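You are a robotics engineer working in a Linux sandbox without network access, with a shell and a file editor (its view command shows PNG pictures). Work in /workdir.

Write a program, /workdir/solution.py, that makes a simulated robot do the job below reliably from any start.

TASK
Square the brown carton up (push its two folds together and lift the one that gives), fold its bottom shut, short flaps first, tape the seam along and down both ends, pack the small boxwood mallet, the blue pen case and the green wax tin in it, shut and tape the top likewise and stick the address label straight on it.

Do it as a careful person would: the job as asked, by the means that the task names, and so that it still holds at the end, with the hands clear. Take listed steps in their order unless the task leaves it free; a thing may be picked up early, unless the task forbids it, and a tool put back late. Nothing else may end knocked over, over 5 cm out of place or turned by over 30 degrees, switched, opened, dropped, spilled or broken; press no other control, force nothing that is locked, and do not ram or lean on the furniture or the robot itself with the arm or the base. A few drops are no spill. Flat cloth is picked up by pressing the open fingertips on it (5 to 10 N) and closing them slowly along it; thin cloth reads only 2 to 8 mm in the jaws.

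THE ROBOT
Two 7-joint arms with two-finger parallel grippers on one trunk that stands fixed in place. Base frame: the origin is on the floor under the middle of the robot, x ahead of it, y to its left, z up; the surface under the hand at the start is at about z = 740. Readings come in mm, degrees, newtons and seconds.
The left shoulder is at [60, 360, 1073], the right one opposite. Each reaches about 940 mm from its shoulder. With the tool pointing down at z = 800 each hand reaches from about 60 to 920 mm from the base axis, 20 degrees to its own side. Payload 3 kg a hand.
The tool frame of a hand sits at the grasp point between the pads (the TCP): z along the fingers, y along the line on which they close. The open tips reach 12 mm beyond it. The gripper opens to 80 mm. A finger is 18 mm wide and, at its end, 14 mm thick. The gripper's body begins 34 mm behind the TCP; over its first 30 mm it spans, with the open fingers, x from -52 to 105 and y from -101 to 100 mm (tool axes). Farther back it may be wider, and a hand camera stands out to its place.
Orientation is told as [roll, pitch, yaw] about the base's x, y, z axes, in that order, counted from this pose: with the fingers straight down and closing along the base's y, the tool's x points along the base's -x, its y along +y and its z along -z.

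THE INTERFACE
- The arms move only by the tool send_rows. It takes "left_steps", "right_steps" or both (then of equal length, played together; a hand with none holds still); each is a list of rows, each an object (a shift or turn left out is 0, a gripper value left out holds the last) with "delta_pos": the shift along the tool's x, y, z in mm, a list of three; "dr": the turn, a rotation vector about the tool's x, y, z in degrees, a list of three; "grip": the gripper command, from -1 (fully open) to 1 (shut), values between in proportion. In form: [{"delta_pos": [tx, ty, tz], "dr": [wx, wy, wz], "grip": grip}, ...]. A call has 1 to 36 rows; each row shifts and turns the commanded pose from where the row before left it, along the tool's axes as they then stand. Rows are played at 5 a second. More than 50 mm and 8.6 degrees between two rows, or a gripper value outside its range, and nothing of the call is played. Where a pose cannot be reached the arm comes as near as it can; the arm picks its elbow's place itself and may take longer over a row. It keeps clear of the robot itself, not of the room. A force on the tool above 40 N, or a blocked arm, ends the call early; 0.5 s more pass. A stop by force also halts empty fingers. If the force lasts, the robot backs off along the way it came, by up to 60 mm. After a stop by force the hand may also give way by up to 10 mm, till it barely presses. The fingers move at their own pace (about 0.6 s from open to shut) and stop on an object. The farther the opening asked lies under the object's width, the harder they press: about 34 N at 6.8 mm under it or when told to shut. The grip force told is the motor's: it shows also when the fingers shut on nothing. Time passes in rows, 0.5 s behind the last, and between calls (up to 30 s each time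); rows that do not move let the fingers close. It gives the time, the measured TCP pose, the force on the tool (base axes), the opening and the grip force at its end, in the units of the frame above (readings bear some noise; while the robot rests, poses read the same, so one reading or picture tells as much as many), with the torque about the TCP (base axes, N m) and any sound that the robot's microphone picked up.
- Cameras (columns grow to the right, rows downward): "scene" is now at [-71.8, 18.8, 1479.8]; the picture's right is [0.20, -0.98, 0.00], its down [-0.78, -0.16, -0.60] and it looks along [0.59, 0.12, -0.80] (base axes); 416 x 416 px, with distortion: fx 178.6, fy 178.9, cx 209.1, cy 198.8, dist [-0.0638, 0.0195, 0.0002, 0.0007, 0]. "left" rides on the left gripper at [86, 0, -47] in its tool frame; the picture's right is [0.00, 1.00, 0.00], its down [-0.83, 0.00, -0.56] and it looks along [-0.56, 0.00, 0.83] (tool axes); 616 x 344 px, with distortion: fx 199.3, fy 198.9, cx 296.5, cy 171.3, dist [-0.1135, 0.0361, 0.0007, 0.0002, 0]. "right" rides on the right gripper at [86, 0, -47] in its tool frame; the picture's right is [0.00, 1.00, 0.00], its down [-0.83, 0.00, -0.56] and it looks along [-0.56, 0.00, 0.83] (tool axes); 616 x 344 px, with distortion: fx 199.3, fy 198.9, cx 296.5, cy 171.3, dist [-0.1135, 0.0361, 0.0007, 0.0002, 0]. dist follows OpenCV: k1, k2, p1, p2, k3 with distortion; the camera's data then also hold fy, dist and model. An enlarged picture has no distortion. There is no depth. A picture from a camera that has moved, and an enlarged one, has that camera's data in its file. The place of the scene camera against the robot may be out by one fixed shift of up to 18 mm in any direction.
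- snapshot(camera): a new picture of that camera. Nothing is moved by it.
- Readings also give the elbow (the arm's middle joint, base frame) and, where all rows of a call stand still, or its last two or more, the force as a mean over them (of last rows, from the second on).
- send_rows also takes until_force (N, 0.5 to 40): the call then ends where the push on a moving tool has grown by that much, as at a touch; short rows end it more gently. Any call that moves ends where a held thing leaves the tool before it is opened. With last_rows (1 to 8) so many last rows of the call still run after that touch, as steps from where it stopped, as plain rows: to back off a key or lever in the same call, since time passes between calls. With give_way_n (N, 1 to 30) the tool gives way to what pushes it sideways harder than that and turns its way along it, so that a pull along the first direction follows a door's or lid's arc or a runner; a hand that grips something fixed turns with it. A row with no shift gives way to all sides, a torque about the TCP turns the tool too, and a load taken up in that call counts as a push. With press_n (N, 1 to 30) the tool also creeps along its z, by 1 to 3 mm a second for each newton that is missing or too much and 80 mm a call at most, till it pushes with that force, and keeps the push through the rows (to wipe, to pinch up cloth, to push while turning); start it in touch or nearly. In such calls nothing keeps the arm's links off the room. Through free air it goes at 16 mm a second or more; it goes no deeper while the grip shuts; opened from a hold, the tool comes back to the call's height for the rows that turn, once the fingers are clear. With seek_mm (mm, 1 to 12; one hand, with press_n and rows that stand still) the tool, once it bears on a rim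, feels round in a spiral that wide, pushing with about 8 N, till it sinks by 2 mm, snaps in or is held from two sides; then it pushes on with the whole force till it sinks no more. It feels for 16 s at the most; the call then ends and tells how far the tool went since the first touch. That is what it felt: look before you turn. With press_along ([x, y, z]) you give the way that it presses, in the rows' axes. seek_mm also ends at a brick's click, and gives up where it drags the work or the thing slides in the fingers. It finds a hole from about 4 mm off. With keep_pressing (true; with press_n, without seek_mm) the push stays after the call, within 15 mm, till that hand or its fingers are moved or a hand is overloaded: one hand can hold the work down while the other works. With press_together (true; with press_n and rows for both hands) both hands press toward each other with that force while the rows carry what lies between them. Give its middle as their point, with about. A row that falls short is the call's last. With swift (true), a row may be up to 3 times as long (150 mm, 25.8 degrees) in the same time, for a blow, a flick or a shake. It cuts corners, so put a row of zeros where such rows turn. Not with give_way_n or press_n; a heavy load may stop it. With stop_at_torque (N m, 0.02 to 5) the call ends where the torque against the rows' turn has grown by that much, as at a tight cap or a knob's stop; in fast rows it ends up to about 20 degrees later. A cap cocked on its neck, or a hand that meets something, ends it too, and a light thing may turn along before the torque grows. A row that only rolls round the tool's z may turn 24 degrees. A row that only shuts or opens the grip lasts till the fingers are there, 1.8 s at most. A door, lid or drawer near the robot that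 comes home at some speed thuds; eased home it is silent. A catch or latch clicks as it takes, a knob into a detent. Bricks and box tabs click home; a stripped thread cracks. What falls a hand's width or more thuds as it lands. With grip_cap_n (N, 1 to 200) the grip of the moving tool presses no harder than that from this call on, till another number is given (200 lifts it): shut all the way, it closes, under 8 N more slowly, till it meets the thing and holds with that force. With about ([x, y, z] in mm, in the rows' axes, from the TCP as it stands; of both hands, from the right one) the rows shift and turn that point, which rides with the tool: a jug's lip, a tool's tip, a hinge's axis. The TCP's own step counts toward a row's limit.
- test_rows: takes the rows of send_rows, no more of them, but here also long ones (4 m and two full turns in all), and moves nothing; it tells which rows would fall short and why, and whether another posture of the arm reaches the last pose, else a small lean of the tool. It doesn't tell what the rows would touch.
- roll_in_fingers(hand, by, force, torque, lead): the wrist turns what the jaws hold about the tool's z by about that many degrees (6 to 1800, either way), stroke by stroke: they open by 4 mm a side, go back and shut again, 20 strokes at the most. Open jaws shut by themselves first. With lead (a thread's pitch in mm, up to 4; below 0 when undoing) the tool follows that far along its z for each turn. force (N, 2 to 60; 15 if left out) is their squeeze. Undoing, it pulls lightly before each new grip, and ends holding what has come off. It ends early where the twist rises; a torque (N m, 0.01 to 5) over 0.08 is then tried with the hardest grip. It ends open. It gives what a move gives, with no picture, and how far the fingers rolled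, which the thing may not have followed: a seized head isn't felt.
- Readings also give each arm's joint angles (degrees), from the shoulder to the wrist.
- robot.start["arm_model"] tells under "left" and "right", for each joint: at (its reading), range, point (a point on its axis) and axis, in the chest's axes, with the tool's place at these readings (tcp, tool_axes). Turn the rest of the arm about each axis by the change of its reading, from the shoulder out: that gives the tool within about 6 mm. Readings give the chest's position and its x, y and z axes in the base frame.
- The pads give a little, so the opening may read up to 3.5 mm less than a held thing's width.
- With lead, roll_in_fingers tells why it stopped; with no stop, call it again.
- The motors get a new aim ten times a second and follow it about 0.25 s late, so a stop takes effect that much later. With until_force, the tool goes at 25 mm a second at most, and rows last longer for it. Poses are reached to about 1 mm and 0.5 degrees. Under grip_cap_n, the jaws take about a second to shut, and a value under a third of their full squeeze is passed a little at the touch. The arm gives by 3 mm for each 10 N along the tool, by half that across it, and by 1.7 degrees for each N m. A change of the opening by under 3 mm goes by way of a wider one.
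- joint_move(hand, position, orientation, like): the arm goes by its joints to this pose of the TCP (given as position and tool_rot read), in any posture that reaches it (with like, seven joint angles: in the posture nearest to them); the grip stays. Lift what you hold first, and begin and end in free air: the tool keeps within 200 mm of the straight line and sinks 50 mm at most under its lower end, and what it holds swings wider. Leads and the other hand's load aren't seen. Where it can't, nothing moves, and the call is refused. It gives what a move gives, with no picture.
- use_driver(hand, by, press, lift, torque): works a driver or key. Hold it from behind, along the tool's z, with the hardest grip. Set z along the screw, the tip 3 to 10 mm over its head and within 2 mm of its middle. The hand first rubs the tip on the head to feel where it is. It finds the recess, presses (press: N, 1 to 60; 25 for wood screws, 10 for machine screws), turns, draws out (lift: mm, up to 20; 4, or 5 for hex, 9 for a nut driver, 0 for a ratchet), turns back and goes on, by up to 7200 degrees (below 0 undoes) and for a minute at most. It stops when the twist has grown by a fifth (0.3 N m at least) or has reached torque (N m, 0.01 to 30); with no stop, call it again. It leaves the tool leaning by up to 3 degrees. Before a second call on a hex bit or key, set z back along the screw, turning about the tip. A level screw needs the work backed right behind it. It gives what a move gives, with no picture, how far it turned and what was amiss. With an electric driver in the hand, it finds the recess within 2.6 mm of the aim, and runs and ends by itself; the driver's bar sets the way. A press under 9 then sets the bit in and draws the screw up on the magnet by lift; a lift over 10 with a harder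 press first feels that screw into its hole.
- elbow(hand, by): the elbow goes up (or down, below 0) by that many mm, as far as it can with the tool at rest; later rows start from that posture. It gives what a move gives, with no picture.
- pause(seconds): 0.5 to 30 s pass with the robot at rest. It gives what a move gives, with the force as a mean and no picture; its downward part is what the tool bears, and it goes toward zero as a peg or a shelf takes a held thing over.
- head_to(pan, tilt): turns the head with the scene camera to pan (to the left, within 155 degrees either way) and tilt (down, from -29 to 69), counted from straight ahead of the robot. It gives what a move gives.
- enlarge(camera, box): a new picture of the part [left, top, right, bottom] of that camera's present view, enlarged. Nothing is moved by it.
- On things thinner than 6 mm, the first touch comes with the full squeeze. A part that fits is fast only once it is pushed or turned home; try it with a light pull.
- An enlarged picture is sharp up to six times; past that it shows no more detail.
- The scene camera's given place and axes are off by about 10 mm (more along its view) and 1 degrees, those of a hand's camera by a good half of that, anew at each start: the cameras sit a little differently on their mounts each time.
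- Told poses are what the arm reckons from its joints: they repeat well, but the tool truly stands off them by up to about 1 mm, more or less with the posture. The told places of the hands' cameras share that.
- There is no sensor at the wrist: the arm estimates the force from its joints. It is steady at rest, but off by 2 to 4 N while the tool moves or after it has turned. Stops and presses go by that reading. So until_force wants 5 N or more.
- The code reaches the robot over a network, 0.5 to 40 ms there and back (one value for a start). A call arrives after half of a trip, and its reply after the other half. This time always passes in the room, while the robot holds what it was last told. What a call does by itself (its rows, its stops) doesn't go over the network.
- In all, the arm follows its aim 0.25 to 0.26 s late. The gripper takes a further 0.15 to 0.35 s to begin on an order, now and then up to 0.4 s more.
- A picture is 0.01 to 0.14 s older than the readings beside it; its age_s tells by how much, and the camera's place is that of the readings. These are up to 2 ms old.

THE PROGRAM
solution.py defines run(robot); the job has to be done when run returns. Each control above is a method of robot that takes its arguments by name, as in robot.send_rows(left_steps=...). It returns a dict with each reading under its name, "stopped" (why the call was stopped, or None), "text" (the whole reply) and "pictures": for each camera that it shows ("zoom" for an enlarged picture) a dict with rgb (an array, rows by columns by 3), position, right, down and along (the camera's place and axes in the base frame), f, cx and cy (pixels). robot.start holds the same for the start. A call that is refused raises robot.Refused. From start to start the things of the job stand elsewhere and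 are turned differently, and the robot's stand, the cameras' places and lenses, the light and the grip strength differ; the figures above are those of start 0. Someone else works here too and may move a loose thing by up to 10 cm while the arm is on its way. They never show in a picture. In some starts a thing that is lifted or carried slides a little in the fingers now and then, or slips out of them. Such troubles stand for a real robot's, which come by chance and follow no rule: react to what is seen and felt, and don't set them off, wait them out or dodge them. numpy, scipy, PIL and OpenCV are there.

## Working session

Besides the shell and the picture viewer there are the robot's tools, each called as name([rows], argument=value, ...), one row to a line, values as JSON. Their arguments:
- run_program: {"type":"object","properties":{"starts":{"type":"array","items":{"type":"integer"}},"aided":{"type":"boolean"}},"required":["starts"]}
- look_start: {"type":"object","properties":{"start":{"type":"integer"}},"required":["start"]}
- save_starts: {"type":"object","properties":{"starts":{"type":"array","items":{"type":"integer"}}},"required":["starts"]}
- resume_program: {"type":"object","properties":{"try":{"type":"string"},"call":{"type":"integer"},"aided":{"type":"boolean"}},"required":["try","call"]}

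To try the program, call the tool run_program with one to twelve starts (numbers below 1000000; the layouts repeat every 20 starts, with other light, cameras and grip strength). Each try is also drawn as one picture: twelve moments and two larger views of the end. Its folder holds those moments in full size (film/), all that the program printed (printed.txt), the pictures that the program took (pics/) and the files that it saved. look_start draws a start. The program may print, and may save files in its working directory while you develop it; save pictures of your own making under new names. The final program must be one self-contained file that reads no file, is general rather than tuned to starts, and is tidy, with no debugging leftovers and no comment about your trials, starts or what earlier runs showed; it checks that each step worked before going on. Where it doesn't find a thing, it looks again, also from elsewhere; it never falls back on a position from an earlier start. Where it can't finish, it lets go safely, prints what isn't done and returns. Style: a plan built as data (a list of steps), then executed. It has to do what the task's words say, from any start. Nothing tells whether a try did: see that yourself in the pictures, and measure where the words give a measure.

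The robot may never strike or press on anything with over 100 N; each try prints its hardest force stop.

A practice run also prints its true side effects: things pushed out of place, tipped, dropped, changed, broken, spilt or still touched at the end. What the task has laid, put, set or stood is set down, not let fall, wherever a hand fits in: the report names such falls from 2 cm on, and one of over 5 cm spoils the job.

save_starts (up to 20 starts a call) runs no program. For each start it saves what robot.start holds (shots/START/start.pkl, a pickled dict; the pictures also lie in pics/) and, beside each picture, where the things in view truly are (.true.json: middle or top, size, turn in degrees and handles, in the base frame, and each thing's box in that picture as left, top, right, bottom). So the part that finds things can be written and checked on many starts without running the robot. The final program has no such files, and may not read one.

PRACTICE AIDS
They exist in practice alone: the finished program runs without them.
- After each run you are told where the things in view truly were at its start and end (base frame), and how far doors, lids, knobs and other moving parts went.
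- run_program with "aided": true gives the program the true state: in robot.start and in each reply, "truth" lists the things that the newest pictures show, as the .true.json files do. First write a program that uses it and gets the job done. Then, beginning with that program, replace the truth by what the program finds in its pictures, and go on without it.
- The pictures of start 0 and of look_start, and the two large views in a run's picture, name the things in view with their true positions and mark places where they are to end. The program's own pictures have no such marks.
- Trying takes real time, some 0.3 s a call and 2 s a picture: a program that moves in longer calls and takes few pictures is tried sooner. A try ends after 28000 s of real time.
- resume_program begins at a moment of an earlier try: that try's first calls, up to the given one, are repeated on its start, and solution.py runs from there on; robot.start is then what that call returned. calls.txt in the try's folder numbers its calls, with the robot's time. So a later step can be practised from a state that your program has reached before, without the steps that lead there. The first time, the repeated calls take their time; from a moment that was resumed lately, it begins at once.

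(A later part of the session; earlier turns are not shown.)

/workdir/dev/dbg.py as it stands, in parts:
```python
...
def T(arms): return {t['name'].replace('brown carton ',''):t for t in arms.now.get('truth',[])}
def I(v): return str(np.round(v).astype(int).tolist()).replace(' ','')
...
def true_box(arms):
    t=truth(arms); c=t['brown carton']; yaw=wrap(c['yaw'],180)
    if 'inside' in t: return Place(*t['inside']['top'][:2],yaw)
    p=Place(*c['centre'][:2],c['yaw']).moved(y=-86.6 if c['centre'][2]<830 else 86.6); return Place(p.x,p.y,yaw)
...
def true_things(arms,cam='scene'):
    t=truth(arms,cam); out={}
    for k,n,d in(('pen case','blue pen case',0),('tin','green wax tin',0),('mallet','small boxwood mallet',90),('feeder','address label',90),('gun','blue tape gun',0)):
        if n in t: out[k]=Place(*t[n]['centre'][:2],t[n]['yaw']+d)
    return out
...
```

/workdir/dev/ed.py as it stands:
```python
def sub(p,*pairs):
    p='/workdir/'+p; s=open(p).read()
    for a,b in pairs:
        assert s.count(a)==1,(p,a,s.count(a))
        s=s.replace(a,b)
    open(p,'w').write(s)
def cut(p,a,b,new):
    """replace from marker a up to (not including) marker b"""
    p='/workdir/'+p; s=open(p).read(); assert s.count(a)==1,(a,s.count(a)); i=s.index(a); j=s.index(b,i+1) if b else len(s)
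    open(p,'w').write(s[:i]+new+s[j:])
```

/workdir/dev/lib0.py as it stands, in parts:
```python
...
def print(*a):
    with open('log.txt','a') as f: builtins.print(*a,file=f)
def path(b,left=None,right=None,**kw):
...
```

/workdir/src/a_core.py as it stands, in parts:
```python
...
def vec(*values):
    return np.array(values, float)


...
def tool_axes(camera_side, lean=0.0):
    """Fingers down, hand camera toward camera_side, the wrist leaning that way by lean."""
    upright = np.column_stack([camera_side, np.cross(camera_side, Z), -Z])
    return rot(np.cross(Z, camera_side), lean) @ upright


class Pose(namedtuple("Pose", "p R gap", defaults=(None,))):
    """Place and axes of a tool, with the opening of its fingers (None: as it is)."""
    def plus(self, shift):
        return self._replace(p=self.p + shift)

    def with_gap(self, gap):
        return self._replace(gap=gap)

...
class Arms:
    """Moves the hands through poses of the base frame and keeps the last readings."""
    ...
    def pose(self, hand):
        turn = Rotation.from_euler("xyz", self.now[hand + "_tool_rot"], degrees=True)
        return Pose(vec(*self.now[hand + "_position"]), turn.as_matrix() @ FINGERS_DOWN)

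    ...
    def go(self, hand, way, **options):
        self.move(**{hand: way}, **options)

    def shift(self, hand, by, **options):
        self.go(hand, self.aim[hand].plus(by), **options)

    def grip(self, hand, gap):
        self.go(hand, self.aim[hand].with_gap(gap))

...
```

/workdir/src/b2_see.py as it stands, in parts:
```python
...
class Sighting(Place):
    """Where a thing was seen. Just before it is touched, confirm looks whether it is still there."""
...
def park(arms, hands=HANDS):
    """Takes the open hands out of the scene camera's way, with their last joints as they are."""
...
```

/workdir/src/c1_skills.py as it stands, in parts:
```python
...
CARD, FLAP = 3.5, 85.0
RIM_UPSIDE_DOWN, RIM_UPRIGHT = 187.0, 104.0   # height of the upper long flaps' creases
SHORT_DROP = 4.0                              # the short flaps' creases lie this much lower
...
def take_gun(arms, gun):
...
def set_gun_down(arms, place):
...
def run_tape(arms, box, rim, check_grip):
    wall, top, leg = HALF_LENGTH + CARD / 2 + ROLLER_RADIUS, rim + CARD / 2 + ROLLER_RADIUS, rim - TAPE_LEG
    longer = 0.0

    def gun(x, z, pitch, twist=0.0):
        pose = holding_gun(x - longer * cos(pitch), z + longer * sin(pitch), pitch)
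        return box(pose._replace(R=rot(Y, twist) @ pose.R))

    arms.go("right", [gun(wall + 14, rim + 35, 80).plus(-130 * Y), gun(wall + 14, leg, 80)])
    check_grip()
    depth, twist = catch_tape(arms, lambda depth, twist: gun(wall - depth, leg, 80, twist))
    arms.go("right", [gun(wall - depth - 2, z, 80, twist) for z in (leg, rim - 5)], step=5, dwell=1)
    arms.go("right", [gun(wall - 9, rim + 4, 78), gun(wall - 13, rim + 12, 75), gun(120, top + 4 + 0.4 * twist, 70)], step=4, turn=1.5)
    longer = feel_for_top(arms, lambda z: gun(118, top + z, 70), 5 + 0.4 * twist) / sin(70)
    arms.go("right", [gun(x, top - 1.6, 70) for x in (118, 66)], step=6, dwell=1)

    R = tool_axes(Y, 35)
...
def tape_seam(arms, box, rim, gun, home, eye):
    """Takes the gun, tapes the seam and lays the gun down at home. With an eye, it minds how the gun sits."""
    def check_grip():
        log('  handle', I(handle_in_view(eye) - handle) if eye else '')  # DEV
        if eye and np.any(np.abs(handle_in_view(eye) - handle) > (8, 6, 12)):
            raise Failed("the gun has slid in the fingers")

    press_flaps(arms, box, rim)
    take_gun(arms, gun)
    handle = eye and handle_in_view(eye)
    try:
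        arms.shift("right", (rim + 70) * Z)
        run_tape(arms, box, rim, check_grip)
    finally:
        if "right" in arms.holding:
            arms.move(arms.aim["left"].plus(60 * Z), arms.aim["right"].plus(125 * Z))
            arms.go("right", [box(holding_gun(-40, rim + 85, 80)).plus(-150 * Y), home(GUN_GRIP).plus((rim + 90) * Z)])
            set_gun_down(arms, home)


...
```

```bash
cd /workdir; python3 - <<'E'
import sys; sys.path.insert(0,'dev')
from ed import *
sub('src/c1_skills.py',("187.0, 104.0","187.0, 103.0"),
 ("gun(wall + 14, rim + 35, 80).plus(-130 * Y)","gun(wall + 24, 140, 80).plus(-150 * Y)"),
 ('arms.shift("right", (rim + 70) * Z)','arms.shift("right", 150 * Z, step=25)'))
E
cat dev/dry.py | head -80; cat dev/gunlib.py > /tmp/x1.py; echo "def _run(robot): tape_test(robot,22,dx=0)" >> /tmp/x1.py; dev/mk /tmp/x1.py
```

```text
"""Kinematic dry run of the whole plan on the layouts: dev/dry.py [layouts]; prints only tight spots."""
import sys,os,subprocess,inspect; sys.path[:0]=['/workdir','/workdir/dev']
subprocess.run('/workdir/dev/mk')
from plot import *
from kin import ARM,S,Rot,spheres,arm_gap
import solution as so
from multiprocessing import Pool
SKIP=('_send','try_move','move','go','shift','grip','both','wait','call','swing','turn_wrist','set_elbow','hover','note','send_rows','joint_move','grasp')
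class Fake:
    class Refused(Exception): pass
    def __init__(s):
        s.q={h:np.array(S[h+'_joint angles'],float) for h in HANDS}; s.cmd={h:ARM[h].fk(s.q[h])[:2] for h in s.q}; s.t=0; s.bad={}; s.g=dict(left=80,right=80)
        s.start={**s.reply(),'arm_model':S['arm_model']}
    def reply(s):
        r={'stopped':None,'text':'heard: snap','clock':s.t,'chest position':[0,0,1073],'chest axes':np.eye(3).tolist()}
        for h,q in s.q.items():
            p,R=s.cmd[h]
            r.update({h+'_position':p,h+'_tool_rot':Rot.from_matrix(R@FINGERS_DOWN).as_euler('xyz',degrees=True),h+'_wrist_force':[0,0,2*s.t],h+'_finger_gap':s.g[h],h+'_joint angles':q})
        return r
    def where(s):
        fn=[f for f in inspect.stack(0)[1:] if f.function not in SKIP]
        return f'{s.title}/{fn[0].function}+{fn[0].lineno-fn[0].frame.f_code.co_firstlineno}'
    def note(s,fn,hands,err={}):
        def low(k,v,lim):
            if v<lim and v<s.bad.get((fn.split('+')[0],k),(1e9,))[0]: s.bad[fn.split('+')[0],k]=v,fn.split('+')[1]
        low('gap',arm_gap(s.q['left'],s.q['right']),18); th=s.job.things
        for h in hands:
            q=s.q[h]; m=ARM[h].margin(q); p,R,P,A=ARM[h].fk(q)
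            low(f'{h[0]}J{m.argmin()+1}',m.min(),3); low(h[0]+'miss',-err.get(h,0),-1); low(h[0]+'straight',q[3],33)
            if h=='left': low('elbow',393-P[3][1],4)
            B=spheres(h,q)[30:]
            for n in('table','leaflet'): low(h[0]+n,min(clearance(B[B[:,3]==r,:3],{n:th[n]})-r for r in set(B[:,3])-{60,25,30}),15)
            H=hand_points(Pose(p,R,s.g[h]))
            if 'lay_in' in fn:
                F=s.job.spots.work.at(np.vstack([lattice((x,x),(-85,85),(100,185),10) for x in(-120,120)]+[lattice((-120,120),(y,y),(104,104),5) for y in(-85,85)]))
                B=B[np.isin(B[:,3],(58,45,50,48))]; low('flapsarm',(np.linalg.norm(B[:,None,:3]-F,axis=-1)-B[:,3:]).min(),8); low('flapshand',np.linalg.norm(H[:,None]-F,axis=-1).min(),8)
            for n in th:
                if n in('table','leaflet') or n=='feeder' and 'take_label' not in fn or n=='gun' and 'tape the' not in s.title or n in ITEMS and n not in s.title and 'room' not in s.title[:9]: low(h[0]+'H'+n,clearance(H,{n:th[n]}),5)
    def send_rows(s,**k):
        fn=s.where(); hs=[h for h in HANDS if h+'_steps' in k]; n=len(k[hs[0]+'_steps'])
        for i in range(n):
            err={}
            for h in hs:
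                row=k[h+'_steps'][i]; p,R=s.cmd[h]; s.cmd[h]=p+R@row['delta_pos'],R@Rot.from_rotvec(row['dr'],degrees=True).as_matrix()
                s.q[h],err[h]=ARM[h].ik(s.q[h],*s.cmd[h],it=8); s.g[h]=40*(1-row['grip']) if 'grip' in row else s.g[h]
            if i%3==0 or i==n-1: s.note(fn,hs,err)
        s.t+=n/5+.5
        if VERBOSE and VERBOSE in fn: print(fn.split('/')[1],*[f"{h[0]}{s.cmd[h][0].round()} {s.q[h].round()}" for h in hs],round(arm_gap(s.q['left'],s.q['right'])),flush=True)
        return s.reply()
    def pause(s,seconds): s.t+=seconds; return s.reply()
    def joint_move(s,hand,position,orientation,like):
        R=Rot.from_euler('xyz',orientation,degrees=True).as_matrix()@FINGERS_DOWN; q0=s.q[hand]; fn=s.where()+'j'
        q,e=ARM[hand].ik(like,np.array(position),R)
        if e>2: s.bad[fn.split('+')[0],'refused']=e,fn.split('+')[1]; raise s.Refused
        s.cmd[hand]=np.array(position),R; s.t+=2
        for t in np.linspace(.2,1,5): s.q[hand]=q0+(q-q0)*t; s.note(fn,[hand])
        if VERBOSE and VERBOSE in fn: print(fn.split('/')[1],hand,q.round(),flush=True)
        return s.reply()
VERBOSE=os.environ.get('V'); ONLY=os.environ.get('ONLY'); import warnings; warnings.simplefilter('ignore'); np.set_printoptions(suppress=True,linewidth=200,formatter={'float':lambda x:'%.0f'%x})
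Arms.check_hold=lambda *a:None
Table.sighting=lambda s,p,look,camera=0:Sighting(p,look,None)
Table.locate=lambda s,n,camera=0:s.sighting(s.things[n],None)
def fb(s,rim,*st): s.state=st[0]; s.box=s.sighting(s.box,None); return s.box
Table.find_box=fb; Table.shows_tape=lambda s,rim:s.state==TAPED; Table.wary=False; Table.box=None
Table.find_tube=lambda s,g:(s.sighting(g.moved(y=12),None),94,1)
def lp(s): s.lab=getattr(s,'lab',0)+1; return s.lab>1 and s.table.box
Job.label_place=lp
exec(open('/workdir/dev/dry_stubs.py').read())
def one(i):
    r=Fake(); job=r.job=Job(r); job.table=Table.__new__(Table); job.things=job.table.things=dict(LAY[i]); job.gun_home=job.things['gun']; r.title='start'; park(job.arms); o=[]
    for title,step,*a in PLAN[1:]:
        r.title=title
        if ONLY and title!='make room' and not any(k in title for k in ONLY.split(',')):
            job.table.box=job.spots.work
            if 'slide' in title: job.things['flat carton']=job.spots.flat
            if 'square' in title or 'pack' in title: job.things.pop(a[0] if a else 'flat carton')
            continue
        try: step(job,*a)
        except Failed as e: o.append(f'FAIL {title} {e}'); break
    short=lambda fn:''.join(w[:3] for w in fn.split('/')[0].split()[:4] if w!='the')+'/'+fn.split('/')[1]
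```

resume_program(try="059_start5", call=150, aided=true)

```text
start 5: the program ran to its end; ended at 367 s after 32 calls; force stops 0; side effects: none; picture: runs/069_start5/film.png
truly, at the start (base frame, mm): brown carton middle [561.0, -48.0, 742.0], turned -106.0 degrees; small boxwood mallet middle [375.0, 287.0, 765.0], turned 3.0 degrees; brown carton inside top [519.0, -35.0, 828.0], turned -106.0 degrees; blue pen case middle [613.0, 202.0, 752.0], turned 44.0 degrees; green wax tin middle [481.0, 262.0, 752.0], turned 55.0 degrees; address label middle [742.0, 199.0, 815.0], turned -77.0 degrees; brown carton front bottom flap middle [471.0, -21.0, 742.0], turned to 0.0 degrees (shut 90.0, open 0.0); brown carton left bottom flap middle [485.0, 11.0, 749.0], turned to 0.0 degrees (shut 90.0, open 0.0); brown carton back bottom flap middle [423.0, -184.0, 752.0], turned to 0.0 degrees (shut 90.0, open 0.0); label feeder middle [767.0, 204.0, 777.0], turned -77.0 degrees; brown carton left wall middle [571.0, -14.0, 749.0], turned to 2.0 degrees (shut 90.0, open 0.0); brown carton back wall middle [513.0, -211.0, 752.0], turned to 178.0 degrees (shut 90.0, open 0.0); brown carton left top flap middle [658.0, -39.0, 749.0], turned to 0.0 degrees (shut 90.0, open 0.0); brown carton front top flap middle [651.0, -74.0, 742.0], turned to 0.0 degrees (shut 90.0, open 0.0); brown carton back top flap middle [603.0, -237.0, 752.0], turned to 0.0 degrees (shut 90.0, open 0.0)
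truly, at the end (base frame, mm): brown carton middle [549.0, 77.0, 876.0], turned -180.0 degrees; small boxwood mallet middle [375.0, 287.0, 765.0], turned 3.0 degrees; brown carton inside top [549.0, -10.0, 921.0], turned -180.0 degrees; blue pen case middle [605.0, 306.0, 752.0], turned 31.0 degrees; green wax tin middle [481.0, 262.0, 752.0], turned 55.0 degrees; address label middle [742.0, 199.0, 815.0], turned -77.0 degrees; brown carton back bottom flap middle [549.0, -63.0, 955.0], turned to 50.1 degrees (shut 90.0, open 0.0); brown carton front bottom flap middle [549.0, 44.0, 955.0], turned to 50.2 degrees (shut 90.0, open 0.0); brown carton back wall middle [550.0, -97.0, 876.0], turned to 90.1 degrees (shut 90.0, open 0.0); blue tape gun middle [538.0, -467.0, 769.0], turned 16.0 degrees; brown carton right bottom flap middle [470.0, -10.0, 925.0], turned to 87.3 degrees (shut 90.0, open 0.0); brown carton right wall middle [427.0, -11.0, 876.0], turned to 89.9 degrees (shut 90.0, open 0.0); brown carton back top flap middle [550.0, -96.0, 783.0], turned to 1.3 degrees (shut 90.0, open 0.0); brown carton left bottom flap middle [628.0, -9.0, 925.0], turned to 87.3 degrees (shut 90.0, open 0.0)
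truly, parts that move: brown carton front bottom flap turns from 90 (shut) to 0 (open) degrees: 0 at the start, 0 to 90.3 on the way, 50.2 at the end; brown carton left bottom flap turns from 90 (shut) to 0 (open) degrees: 0 at the start, 0 to 90 on the way, 87.3 at the end; brown carton back bottom flap turns from 90 (shut) to 0 (open) degrees: 0 at the start, 0 to 90.3 on the way, 50.1 at the end; brown carton left wall turns from 90 (shut) to 0 (open) degrees: 2 at the start, 2 to 89.9 on the way, 89.9 at the end; brown carton back wall turns from 90 (shut) to 0 (open) degrees: 178 at the start, 90.1 to 178 on the way, 90.1 at the end; brown carton left top flap turns from 90 (shut) to 0 (open) degrees: 0 at the start, 0 to 0 on the way, 0 at the end; brown carton front top flap turns from 90 (shut) to 0 (open) degrees: 0 at the start, 0 to 1.2 on the way, 1 at the end; brown carton back top flap turns from 90 (shut) to 0 (open) degrees: 0 at the start, 0 to 1.4 on the way, 1.3 at the end
x12.9 z-140.2 T0.09 F[ 0.1 -5.5] gap22.0 c[ 1  0 30] h[-93 -16  29]
```

```bash
cd /workdir; cat runs/069_start5/printed.txt; cut -c1-220 runs/069_start5/log.txt | tail -32
```

```text
x12.9 z-140.2 T0.09 F[ 0.1 -5.5] gap22.0 c[ 1  0 30] h[-93 -16  29] 
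4 tape_test t312 r[421,-350,1120] F[0,-1,-4] g80 C[550,77,876]y-180t90 bb:47 bt:0 fb:48 lb:87 rb:87 
5 swing t318 l[422,350,1120] F[1,1,0] g80 q[-16,-37,15,145,9,71,67] 
6 s t321 l[478,-9,1038] F[2,0,-1] g80 ft:1 lw:90 rt:-0 
7 swing t324 l[478,-10,1037] F[2,2,0] g80 q[42,-3,2,132,-30,35,66] 
8 s t328 l[478,-11,943] F[0,1,16] g60 C[549,78,876]y-180t90 bb:90 bt:1 fb:90 lb:90 rb:90 
9 swing t330 lF[2,0,15] r[422,-350,1120] F[-1,0,-4] g80 q[20,-37,-15,145,-10,71,-35] 
10 s t332 lF[1,0,16] r[510,-475,1040] F[1,0,0] g52 
11 swing t334 lF[1,0,15] r[510,-476,1040] F[1,0,-2] g52 q[-13,-12,-1,137,0,55,-35] 
12 s t336 lF[0,0,13] r[510,-476,829] F[0,-1,-1] g52 
13 s t340 lF[1,-1,13] r[510,-477,774] F[2,1,-2] g26 
14 s t341 lF[1,0,13] r[525,-472,773] F[-2,1,0] g26 
15 s t344 lF[1,0,14] r[530,-469,773] F[-2,1,-1] g22 IN[-27,18,4] 
16 s t344 lF[1,-1,14] r[530,-469,773] F[-1,1,-1] g22 
17 s t346 lF[1,0,13] r[529,-469,793] F[0,0,-6] g22 
19 s t348 lF[1,0,7] r[530,-469,944] F[0,1,-1] g0 C[549,77,876]y-180t90 bb:87 fb:88 stopped in row 6 (right hand): the held thing left the tool; the commanded pose is now the measured one
20 s t350 l[478,-11,1032] F[2,1,-1] g61 bb:50 fb:50 lb:87 rb:87 
21 s t351 l[455,133,1067] F[2,1,-2] g80 
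22 swing t352 l[454,133,1069] F[2,1,0] g80 q[13,-22,20,145,-6,45,68] 
23 s t354 l[419,350,1121] F[3,-1,-1] g80 
24 s t355 r[530,-469,1017] F[0,-1,-3] g0 
25 swing t359 r[530,-469,1017] F[-2,0,-2] g0 q[-11,-7,-2,136,0,52,-140] 
26 s t361 r[725,-70,1017] F[-3,-2,-3] g80 lt:0 
27 s t362 r[725,-70,937] F[-2,0,-4] g80 
29 s t364 r[725,-70,1035] F[-1,-1,-4] g80 
30 s t367 l[420,350,1121] F[2,2,-2] g80 r[421,-349,1120] F[-2,0,-4] g80 
FAIL crash Failed('stopped in row 6 (right hand): the held thing left the tool; the commanded pose is now the measured one') ['_run:1978', 'tape_test:1973', 'tape_seam:947', 'shift:284', 'go:281', 'move:278']
```

View /workdir/runs/069_start5/film.png

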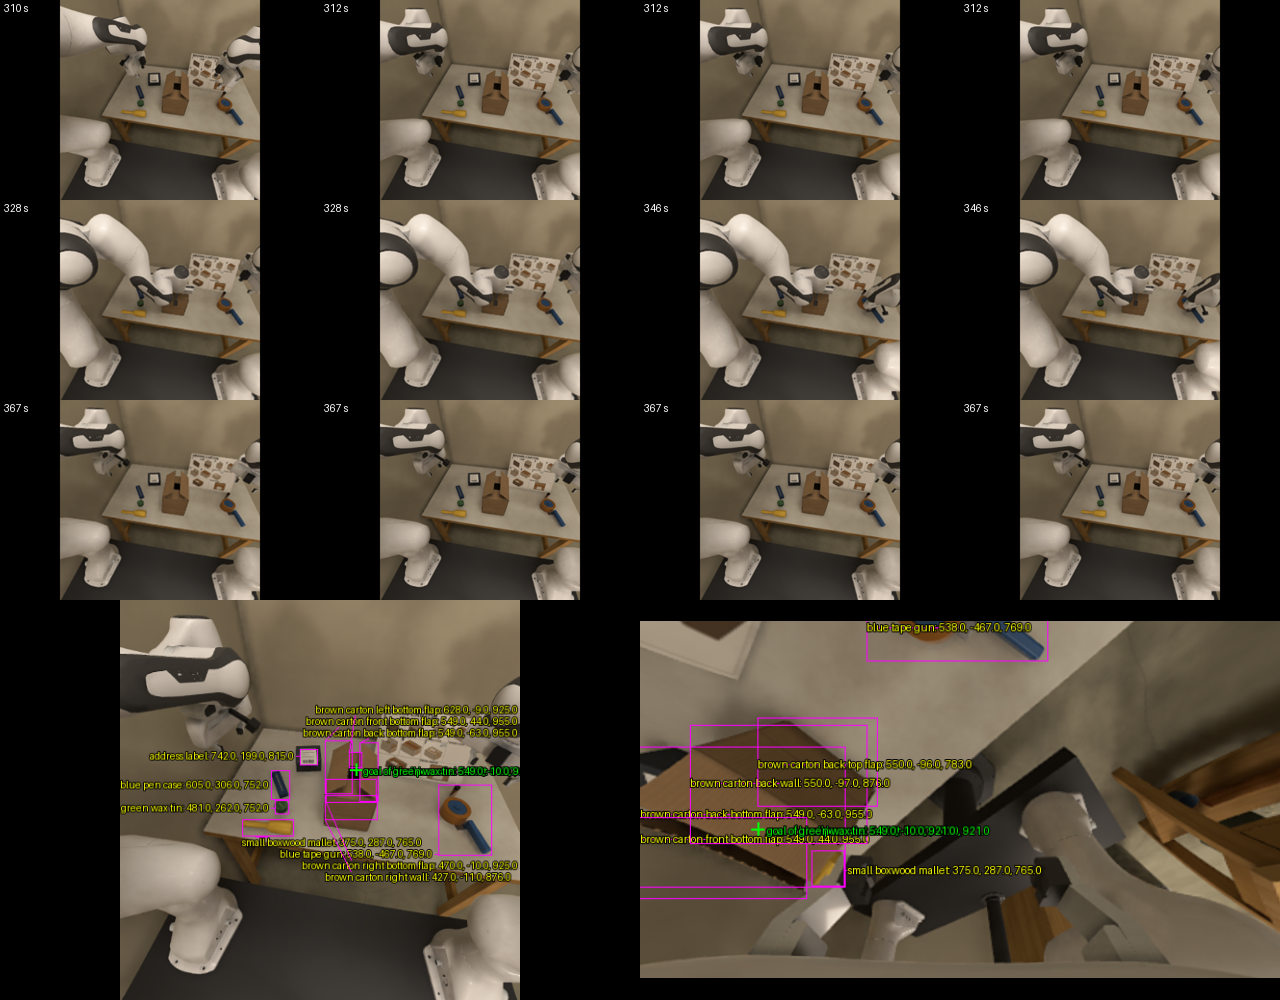

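```bash
cd /workdir; ls runs/069_start5/film runs/069_start5/pics; grep -n "stopped\|thud" runs/067_start5/log.txt | cut -c1-250; cat runs/067_start5/printed.txt | head -20; python3 - <<'E'
import json
L=[json.loads(l) for l in open('runs/069_start5/replies.jsonl')]
for i in (16,17,18,19):
    r=L[i]; print(i+1,r['clock'],r['right_wrist_torque'],r['right_finger_force'],[(t['centre'],t['yaw'],t['tilt']) for t in r['truth'] if 'gun' in t['name']],r['tail'][-200:])
E
```

```text
runs/069_start5/film:
00_310s.png
01_312s.png
02_312s.png
03_312s.png
04_328s.png
05_328s.png
06_346s.png
07_346s.png
08_367s.png
09_367s.png
10_367s.png
11_367s.png

runs/069_start5/pics:
185_scene.json
185_scene.png
186_scene.json
186_scene.png
187_right.json
187_right.png
204_right.json
204_right.png
214_right.json
214_right.png
218_scene.json
218_scene.png
219_zoom.json
219_zoom.png
18:23 s t356 r[517,-287,1132] F[1,1,0] g6 C[546,83,876]y-178t90 heard: thud / stopped in row 15 (right hand): the held thing left the tool; the commanded pose is now the measured one
28:FAIL crash Failed('stopped in row 15 (right hand): the held thing left the tool; the commanded pose is now the measured one') ['_run:1978', 'tape_test:1973', 'tape_seam:952', 'go:281', 'move:278']
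x14.0 z-140.3 T-0.05 F[-1.1 -5.9] gap22.0 c[ 0  1 27] h[-93 -17  37] 
x14.1 z116.8 T0.04 F[-1.3 -6.4] gap22.0 c[ 0  1 25] h[-93 -17  40] 
x12.3 z-47.5 T0.25 F[ 2.4 -2.9] gap22.0 c[ 0  0 25] h[-93 -17  41] 
x12.1 z77.5 T0.28 F[ 2.1 -5.1] gap22.0 c[ 0  0 26] h[-93 -17  40] 
17 345.8 [-0.25, 0.09, -0.08] 21.6 [([549.0, -443.0, 789.0], 21.0, 0)] : [9.5, 48.9]Traceback (most recent call last):
  File "<stdin>", line 4, in <module>
KeyError: 'clock'
```

```bash
cd /workdir; cat dev/gunlib.py > /tmp/x1.py; cat >> /tmp/x1.py <<'E'
def _run(robot):
    global GUN_GRIP
    arms=Arms(robot); box=true_box(arms)
    arms.go('right',arms.aim['right'].with_gap(80),grip_cap_n=22)
    for u,z in ((-27,34),(-27,27),(-35,34),(-39,34)):
        GUN_GRIP=Pose(vec(u,-17,z),tool_axes(-X))
        park(arms,['right']); g=true_things(arms)['gun']; out=[]
        def st(tag):
            t=T(arms).get('blue tape gun'); now=arms.pose('right'); axes=now.R@GUN_GRIP.R.T
            out.append(f"{tag}:{I((vec(*t['handles'][0])-now.p)@axes+GUN_GRIP.p-(-93,-17,29))}")
        try:
            take_gun(arms,Sighting(g,None,None)); st('lift')
            for step in (25,45):
                arms.shift('right',45*Z,step=step); arms.shift('right',-45*Z,step=step); st(f's{step}')
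            for cap in (20,18,16,14,12):
                arms.go('right',arms.aim['right'].with_gap(0),grip_cap_n=cap,dwell=3); st(f'c{cap}')
            arms.go('right',arms.aim['right'].with_gap(0),grip_cap_n=22)
            set_gun_down(arms,g)
        except Failed as e: out.append(str(e)[:60]); arms.grip('right',40)
        print(u,z,*out)
E
dev/mk /tmp/x1.py
```

```text
(no output)
```

resume_program(try="059_start5", call=150, aided=true)

```text
start 5: the program ran to its end; ended at 452 s after 99 calls; force stops 0; side effects: none; picture: runs/070_start5/film.png
truly, at the start (base frame, mm): brown carton middle [561.0, -48.0, 742.0], turned -106.0 degrees; small boxwood mallet middle [375.0, 287.0, 765.0], turned 3.0 degrees; brown carton inside top [519.0, -35.0, 828.0], turned -106.0 degrees; blue pen case middle [613.0, 202.0, 752.0], turned 44.0 degrees; green wax tin middle [481.0, 262.0, 752.0], turned 55.0 degrees; address label middle [742.0, 199.0, 815.0], turned -77.0 degrees; brown carton front bottom flap middle [471.0, -21.0, 742.0], turned to 0.0 degrees (shut 90.0, open 0.0); brown carton left bottom flap middle [485.0, 11.0, 749.0], turned to 0.0 degrees (shut 90.0, open 0.0); brown carton back bottom flap middle [423.0, -184.0, 752.0], turned to 0.0 degrees (shut 90.0, open 0.0); label feeder middle [767.0, 204.0, 777.0], turned -77.0 degrees; brown carton left wall middle [571.0, -14.0, 749.0], turned to 2.0 degrees (shut 90.0, open 0.0); brown carton back wall middle [513.0, -211.0, 752.0], turned to 178.0 degrees (shut 90.0, open 0.0); brown carton left top flap middle [658.0, -39.0, 749.0], turned to 0.0 degrees (shut 90.0, open 0.0); brown carton front top flap middle [651.0, -74.0, 742.0], turned to 0.0 degrees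 (shut 90.0, open 0.0); brown carton back top flap middle [603.0, -237.0, 752.0], turned to 0.0 degrees (shut 90.0, open 0.0)
truly, at the end (base frame, mm): brown carton middle [550.0, 77.0, 876.0], turned -180.0 degrees; small boxwood mallet middle [375.0, 287.0, 765.0], turned 3.0 degrees; brown carton inside top [550.0, -10.0, 921.0], turned -180.0 degrees; blue pen case middle [605.0, 306.0, 752.0], turned 31.0 degrees; green wax tin middle [481.0, 262.0, 752.0], turned 55.0 degrees; address label middle [742.0, 199.0, 815.0], turned -77.0 degrees; blue tape gun middle [543.0, -442.0, 769.0], turned 20.0 degrees; brown carton front bottom flap middle [550.0, 45.0, 956.0], turned to 47.9 degrees (shut 90.0, open 0.0); brown carton back wall middle [550.0, -97.0, 876.0], turned to 90.3 degrees (shut 90.0, open 0.0); leaflet middle [856.0, -318.0, 873.0], turned -93.0 degrees; brown carton right bottom flap middle [471.0, -10.0, 925.0], turned to 87.2 degrees (shut 90.0, open 0.0); brown carton back bottom flap middle [550.0, -65.0, 957.0], turned to 46.7 degrees (shut 90.0, open 0.0); brown carton back top flap middle [550.0, -96.0, 783.0], turned to 0.1 degrees (shut 90.0, open 0.0); brown carton right wall middle [428.0, -10.0, 876.0], turned to 89.7 degrees (shut 90.0, open 0.0)
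truly, parts that move: brown carton front bottom flap turns from 90 (shut) to 0 (open) degrees: 0 at the start, 0 to 47.9 on the way, 47.9 at the end; brown carton left bottom flap turns from 90 (shut) to 0 (open) degrees: 0 at the start, 0 to 87.3 on the way, 87.3 at the end; brown carton back bottom flap turns from 90 (shut) to 0 (open) degrees: 0 at the start, 0 to 46.7 on the way, 46.7 at the end; brown carton left wall turns from 90 (shut) to 0 (open) degrees: 2 at the start, 2 to 2 on the way, 2 at the end; brown carton back wall turns from 90 (shut) to 0 (open) degrees: 178 at the start, 90.3 to 178 on the way, 90.3 at the end; brown carton left top flap turns from 90 (shut) to 0 (open) degrees: 0 at the start, 0 to 0 on the way, 0 at the end; brown carton front top flap turns from 90 (shut) to 0 (open) degrees: 0 at the start, 0 to 0 on the way, 0 at the end; brown carton back top flap turns from 90 (shut) to 0 (open) degrees: 0 at the start, 0 to 0.1 on the way, 0.1 at the end
-27 34 lift:[0,0,1] s25:[0,0,1] s45:[-1,0,6] c20:[-1,0,5] c18:[-1,0,8] c16:[-1,0,8] c14:[-1,0,8] c12:[-1,0,8]
-27 27 lift:[1,0,-1] s25:[1,0,0] s45:[1,0,5] c20:[1,0,4] c18:[1,0,5] c16:[1,0,5] c14:[1,0,7] c12:[1,0,7]
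-35 34 lift:[-2,1,0] s25:[-2,0,0] s45:[-2,0,5] c20:[-2,0,6] c18:[-2,0,6] c16:[-2,0,6] c14:[-2,0,6] c12:[-2,0,6]
-39 34 lift:[-1,0,0] s25:[-1,0,5] s45:[-1,0,4] c20:[0,0,3] c18:[0,0,4] c16:[0,0,4] c14:[0,0,4] c12:[0,0,4]
```

```bash
cd /workdir; cat runs/070_start5/printed.txt; grep FAIL runs/070_start5/log.txt
```

```text
-27 34 lift:[0,0,1] s25:[0,0,1] s45:[-1,0,6] c20:[-1,0,5] c18:[-1,0,8] c16:[-1,0,8] c14:[-1,0,8] c12:[-1,0,8]
-27 27 lift:[1,0,-1] s25:[1,0,0] s45:[1,0,5] c20:[1,0,4] c18:[1,0,5] c16:[1,0,5] c14:[1,0,7] c12:[1,0,7]
-35 34 lift:[-2,1,0] s25:[-2,0,0] s45:[-2,0,5] c20:[-2,0,6] c18:[-2,0,6] c16:[-2,0,6] c14:[-2,0,6] c12:[-2,0,6]
-39 34 lift:[-1,0,0] s25:[-1,0,5] s45:[-1,0,4] c20:[0,0,3] c18:[0,0,4] c16:[0,0,4] c14:[0,0,4] c12:[0,0,4]
```

```bash
cd /workdir; python3 - <<'E'
import sys; sys.path.insert(0,'dev')
from ed import *
sub('src/c1_skills.py',
 ("gun(wall + 14, leg, 80)])","gun(wall + 14, leg, 80)], step=20, turn=5)"),
 ('arms.shift("right", 150 * Z, step=25)','arms.shift("right", 150 * Z, step=18)'))
E
cat dev/gunlib.py > /tmp/x1.py; echo "def _run(robot): tape_test(robot,22,dx=0)" >> /tmp/x1.py; dev/mk /tmp/x1.py
```

```text
(no output)
```

resume_program(try="059_start5", call=150, aided=true)

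```text
start 5: the program ran to its end; ended at 369 s after 33 calls; force stops 0; side effects: none; picture: runs/071_start5/film.png
truly, at the start (base frame, mm): brown carton middle [561.0, -48.0, 742.0], turned -106.0 degrees; small boxwood mallet middle [375.0, 287.0, 765.0], turned 3.0 degrees; brown carton inside top [519.0, -35.0, 828.0], turned -106.0 degrees; blue pen case middle [613.0, 202.0, 752.0], turned 44.0 degrees; green wax tin middle [481.0, 262.0, 752.0], turned 55.0 degrees; address label middle [742.0, 199.0, 815.0], turned -77.0 degrees; brown carton front bottom flap middle [471.0, -21.0, 742.0], turned to 0.0 degrees (shut 90.0, open 0.0); brown carton left bottom flap middle [485.0, 11.0, 749.0], turned to 0.0 degrees (shut 90.0, open 0.0); brown carton back bottom flap middle [423.0, -184.0, 752.0], turned to 0.0 degrees (shut 90.0, open 0.0); label feeder middle [767.0, 204.0, 777.0], turned -77.0 degrees; brown carton left wall middle [571.0, -14.0, 749.0], turned to 2.0 degrees (shut 90.0, open 0.0); brown carton back wall middle [513.0, -211.0, 752.0], turned to 178.0 degrees (shut 90.0, open 0.0); brown carton left top flap middle [658.0, -39.0, 749.0], turned to 0.0 degrees (shut 90.0, open 0.0); brown carton front top flap middle [651.0, -74.0, 742.0], turned to 0.0 degrees (shut 90.0, open 0.0); brown carton back top flap middle [603.0, -237.0, 752.0], turned to 0.0 degrees (shut 90.0, open 0.0)
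truly, at the end (base frame, mm): brown carton middle [550.0, 77.0, 876.0], turned -180.0 degrees; small boxwood mallet middle [375.0, 287.0, 765.0], turned 3.0 degrees; brown carton inside top [550.0, -10.0, 921.0], turned -180.0 degrees; blue pen case middle [605.0, 306.0, 752.0], turned 31.0 degrees; green wax tin middle [481.0, 262.0, 752.0], turned 55.0 degrees; address label middle [742.0, 199.0, 815.0], turned -77.0 degrees; brown carton back bottom flap middle [550.0, -64.0, 955.0], turned to 50.1 degrees (shut 90.0, open 0.0); brown carton front bottom flap middle [550.0, 43.0, 955.0], turned to 50.2 degrees (shut 90.0, open 0.0); brown carton back wall middle [550.0, -97.0, 876.0], turned to 90.1 degrees (shut 90.0, open 0.0); brown carton right bottom flap middle [471.0, -11.0, 925.0], turned to 87.3 degrees (shut 90.0, open 0.0); blue tape gun middle [551.0, -535.0, 769.0], turned 36.0 degrees; brown carton right wall middle [428.0, -11.0, 876.0], turned to 89.9 degrees (shut 90.0, open 0.0); brown carton back top flap middle [550.0, -96.0, 783.0], turned to 1.0 degrees (shut 90.0, open 0.0); brown carton left bottom flap middle [629.0, -10.0, 925.0], turned to 87.3 degrees (shut 90.0, open 0.0)
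truly, parts that move: brown carton front bottom flap turns from 90 (shut) to 0 (open) degrees: 0 at the start, 0 to 90.3 on the way, 50.2 at the end; brown carton left bottom flap turns from 90 (shut) to 0 (open) degrees: 0 at the start, 0 to 90 on the way, 87.3 at the end; brown carton back bottom flap turns from 90 (shut) to 0 (open) degrees: 0 at the start, 0 to 90.3 on the way, 50.1 at the end; brown carton left wall turns from 90 (shut) to 0 (open) degrees: 2 at the start, 2 to 89.9 on the way, 89.9 at the end; brown carton back wall turns from 90 (shut) to 0 (open) degrees: 178 at the start, 90.1 to 178 on the way, 90.1 at the end; brown carton left top flap turns from 90 (shut) to 0 (open) degrees: 0 at the start, 0 to 0 on the way, 0 at the end; brown carton front top flap turns from 90 (shut) to 0 (open) degrees: 0 at the start, 0 to 0.9 on the way, 0.5 at the end; brown carton back top flap turns from 90 (shut) to 0 (open) degrees: 0 at the start, 0 to 1 on the way, 1 at the end
x13.2 z-139.0 T0.03 F[-0.6 -6. ] gap22.0 c[ 0  0 28] h[-93 -17  28] 
x13.5 z12.9 T0.01 F[ 0.6 -0.8] gap16.0 c[ -23  -56 -112] h[-115  -79 -116]  thud
```

```bash
cd /workdir; cat runs/071_start5/printed.txt; grep "FAIL\|top\|handle" runs/071_start5/log.txt
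```

```text
x13.2 z-139.0 T0.03 F[-0.6 -6. ] gap22.0 c[ 0  0 28] h[-93 -17  28] 
x13.5 z12.9 T0.01 F[ 0.6 -0.8] gap16.0 c[ -23  -56 -112] h[-115  -79 -116]  thud
20 s t349 lF[-2,0,8] r[542,-451,950] F[1,2,-2] g0 C[550,77,876]y-180t90 bb:88 fb:88 ft:0 stopped in row 3 (right hand): the held thing left the tool; the commanded pose is now the measured one
FAIL crash Failed('stopped in row 3 (right hand): the held thing left the tool; the commanded pose is now the measured one') ['_run:1978', 'tape_test:1973', 'tape_seam:948', 'run_tape:906', 'go:281', 'move:278']
```

```bash
cd /workdir; python3 - <<'E'
import json,glob,cv2,numpy as np
ims=[]
for r in ('059_start1','068_start1','067_start5','071_start5'):
    L=[json.loads(l) for l in open(f'runs/{r}/replies.jsonl')]
    g=[t for x in L for t in x.get('truth',[]) if 'gun' in t['name']][-1]; c=[t for x in L for t in x.get('truth',[]) if t['name']=='brown carton inside'][-1]
    print(r,g,c)
    f=sorted(glob.glob(f'runs/{r}/film/*.png'))[-1]; im=cv2.imread(f); print(im.shape)
    h,w=im.shape[:2]; x0=(w-h)//2
    ims.append(cv2.resize(im[int(h*.28):int(h*.72),x0+int(h*.45):x0+h],None,fx=3,fy=3,interpolation=cv2.INTER_CUBIC))
cv2.imwrite('view/m.png',np.vstack([np.hstack(ims[:2]),np.hstack(ims[2:])]))
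E
```

```text
059_start1 {'name': 'blue tape gun', 'centre': [557.0, -154.0, 1152.0], 'size': [307.0, 125.0, 58.0], 'yaw': -1.0, 'tilt': 90, 'foot_top_z': [990.0, 1314.0], 'handles': [[524.0, -153.0, 1241.0]]} {'name': 'brown carton inside', 'top': [560.0, 62.0, 921.0], 'size': [228.0, 158.0], 'yaw': -175.0}
(400, 640, 3)
068_start1 {'name': 'blue tape gun', 'centre': [575.0, -185.0, 1140.0], 'size': [307.0, 125.0, 58.0], 'yaw': -17.0, 'tilt': 83, 'foot_top_z': [973.0, 1307.0], 'handles': [[532.0, -179.0, 1224.0]]} {'name': 'brown carton inside', 'top': [550.0, 59.0, 921.0], 'size': [228.0, 158.0], 'yaw': -162.0}
(400, 640, 3)
067_start5 {'name': 'blue tape gun', 'centre': [569.0, -153.0, 769.0], 'size': [307.0, 125.0, 58.0], 'yaw': -161.0, 'tilt': 0, 'foot_top_z': [740.0, 798.0], 'handles': [[652.0, -107.0, 769.0]]} {'name': 'brown carton inside', 'top': [549.0, -4.0, 921.0], 'size': [228.0, 158.0], 'yaw': -178.0}
(400, 640, 3)
071_start5 {'name': 'blue tape gun', 'centre': [551.0, -535.0, 769.0], 'size': [307.0, 125.0, 58.0], 'yaw': 36.0, 'tilt': 0, 'foot_top_z': [740.0, 798.0], 'handles': [[485.0, -603.0, 769.0]]} {'name': 'brown carton inside', 'top': [550.0, -10.0, 921.0], 'size': [228.0, 158.0], 'yaw': -180.0}
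(400, 640, 3)
```

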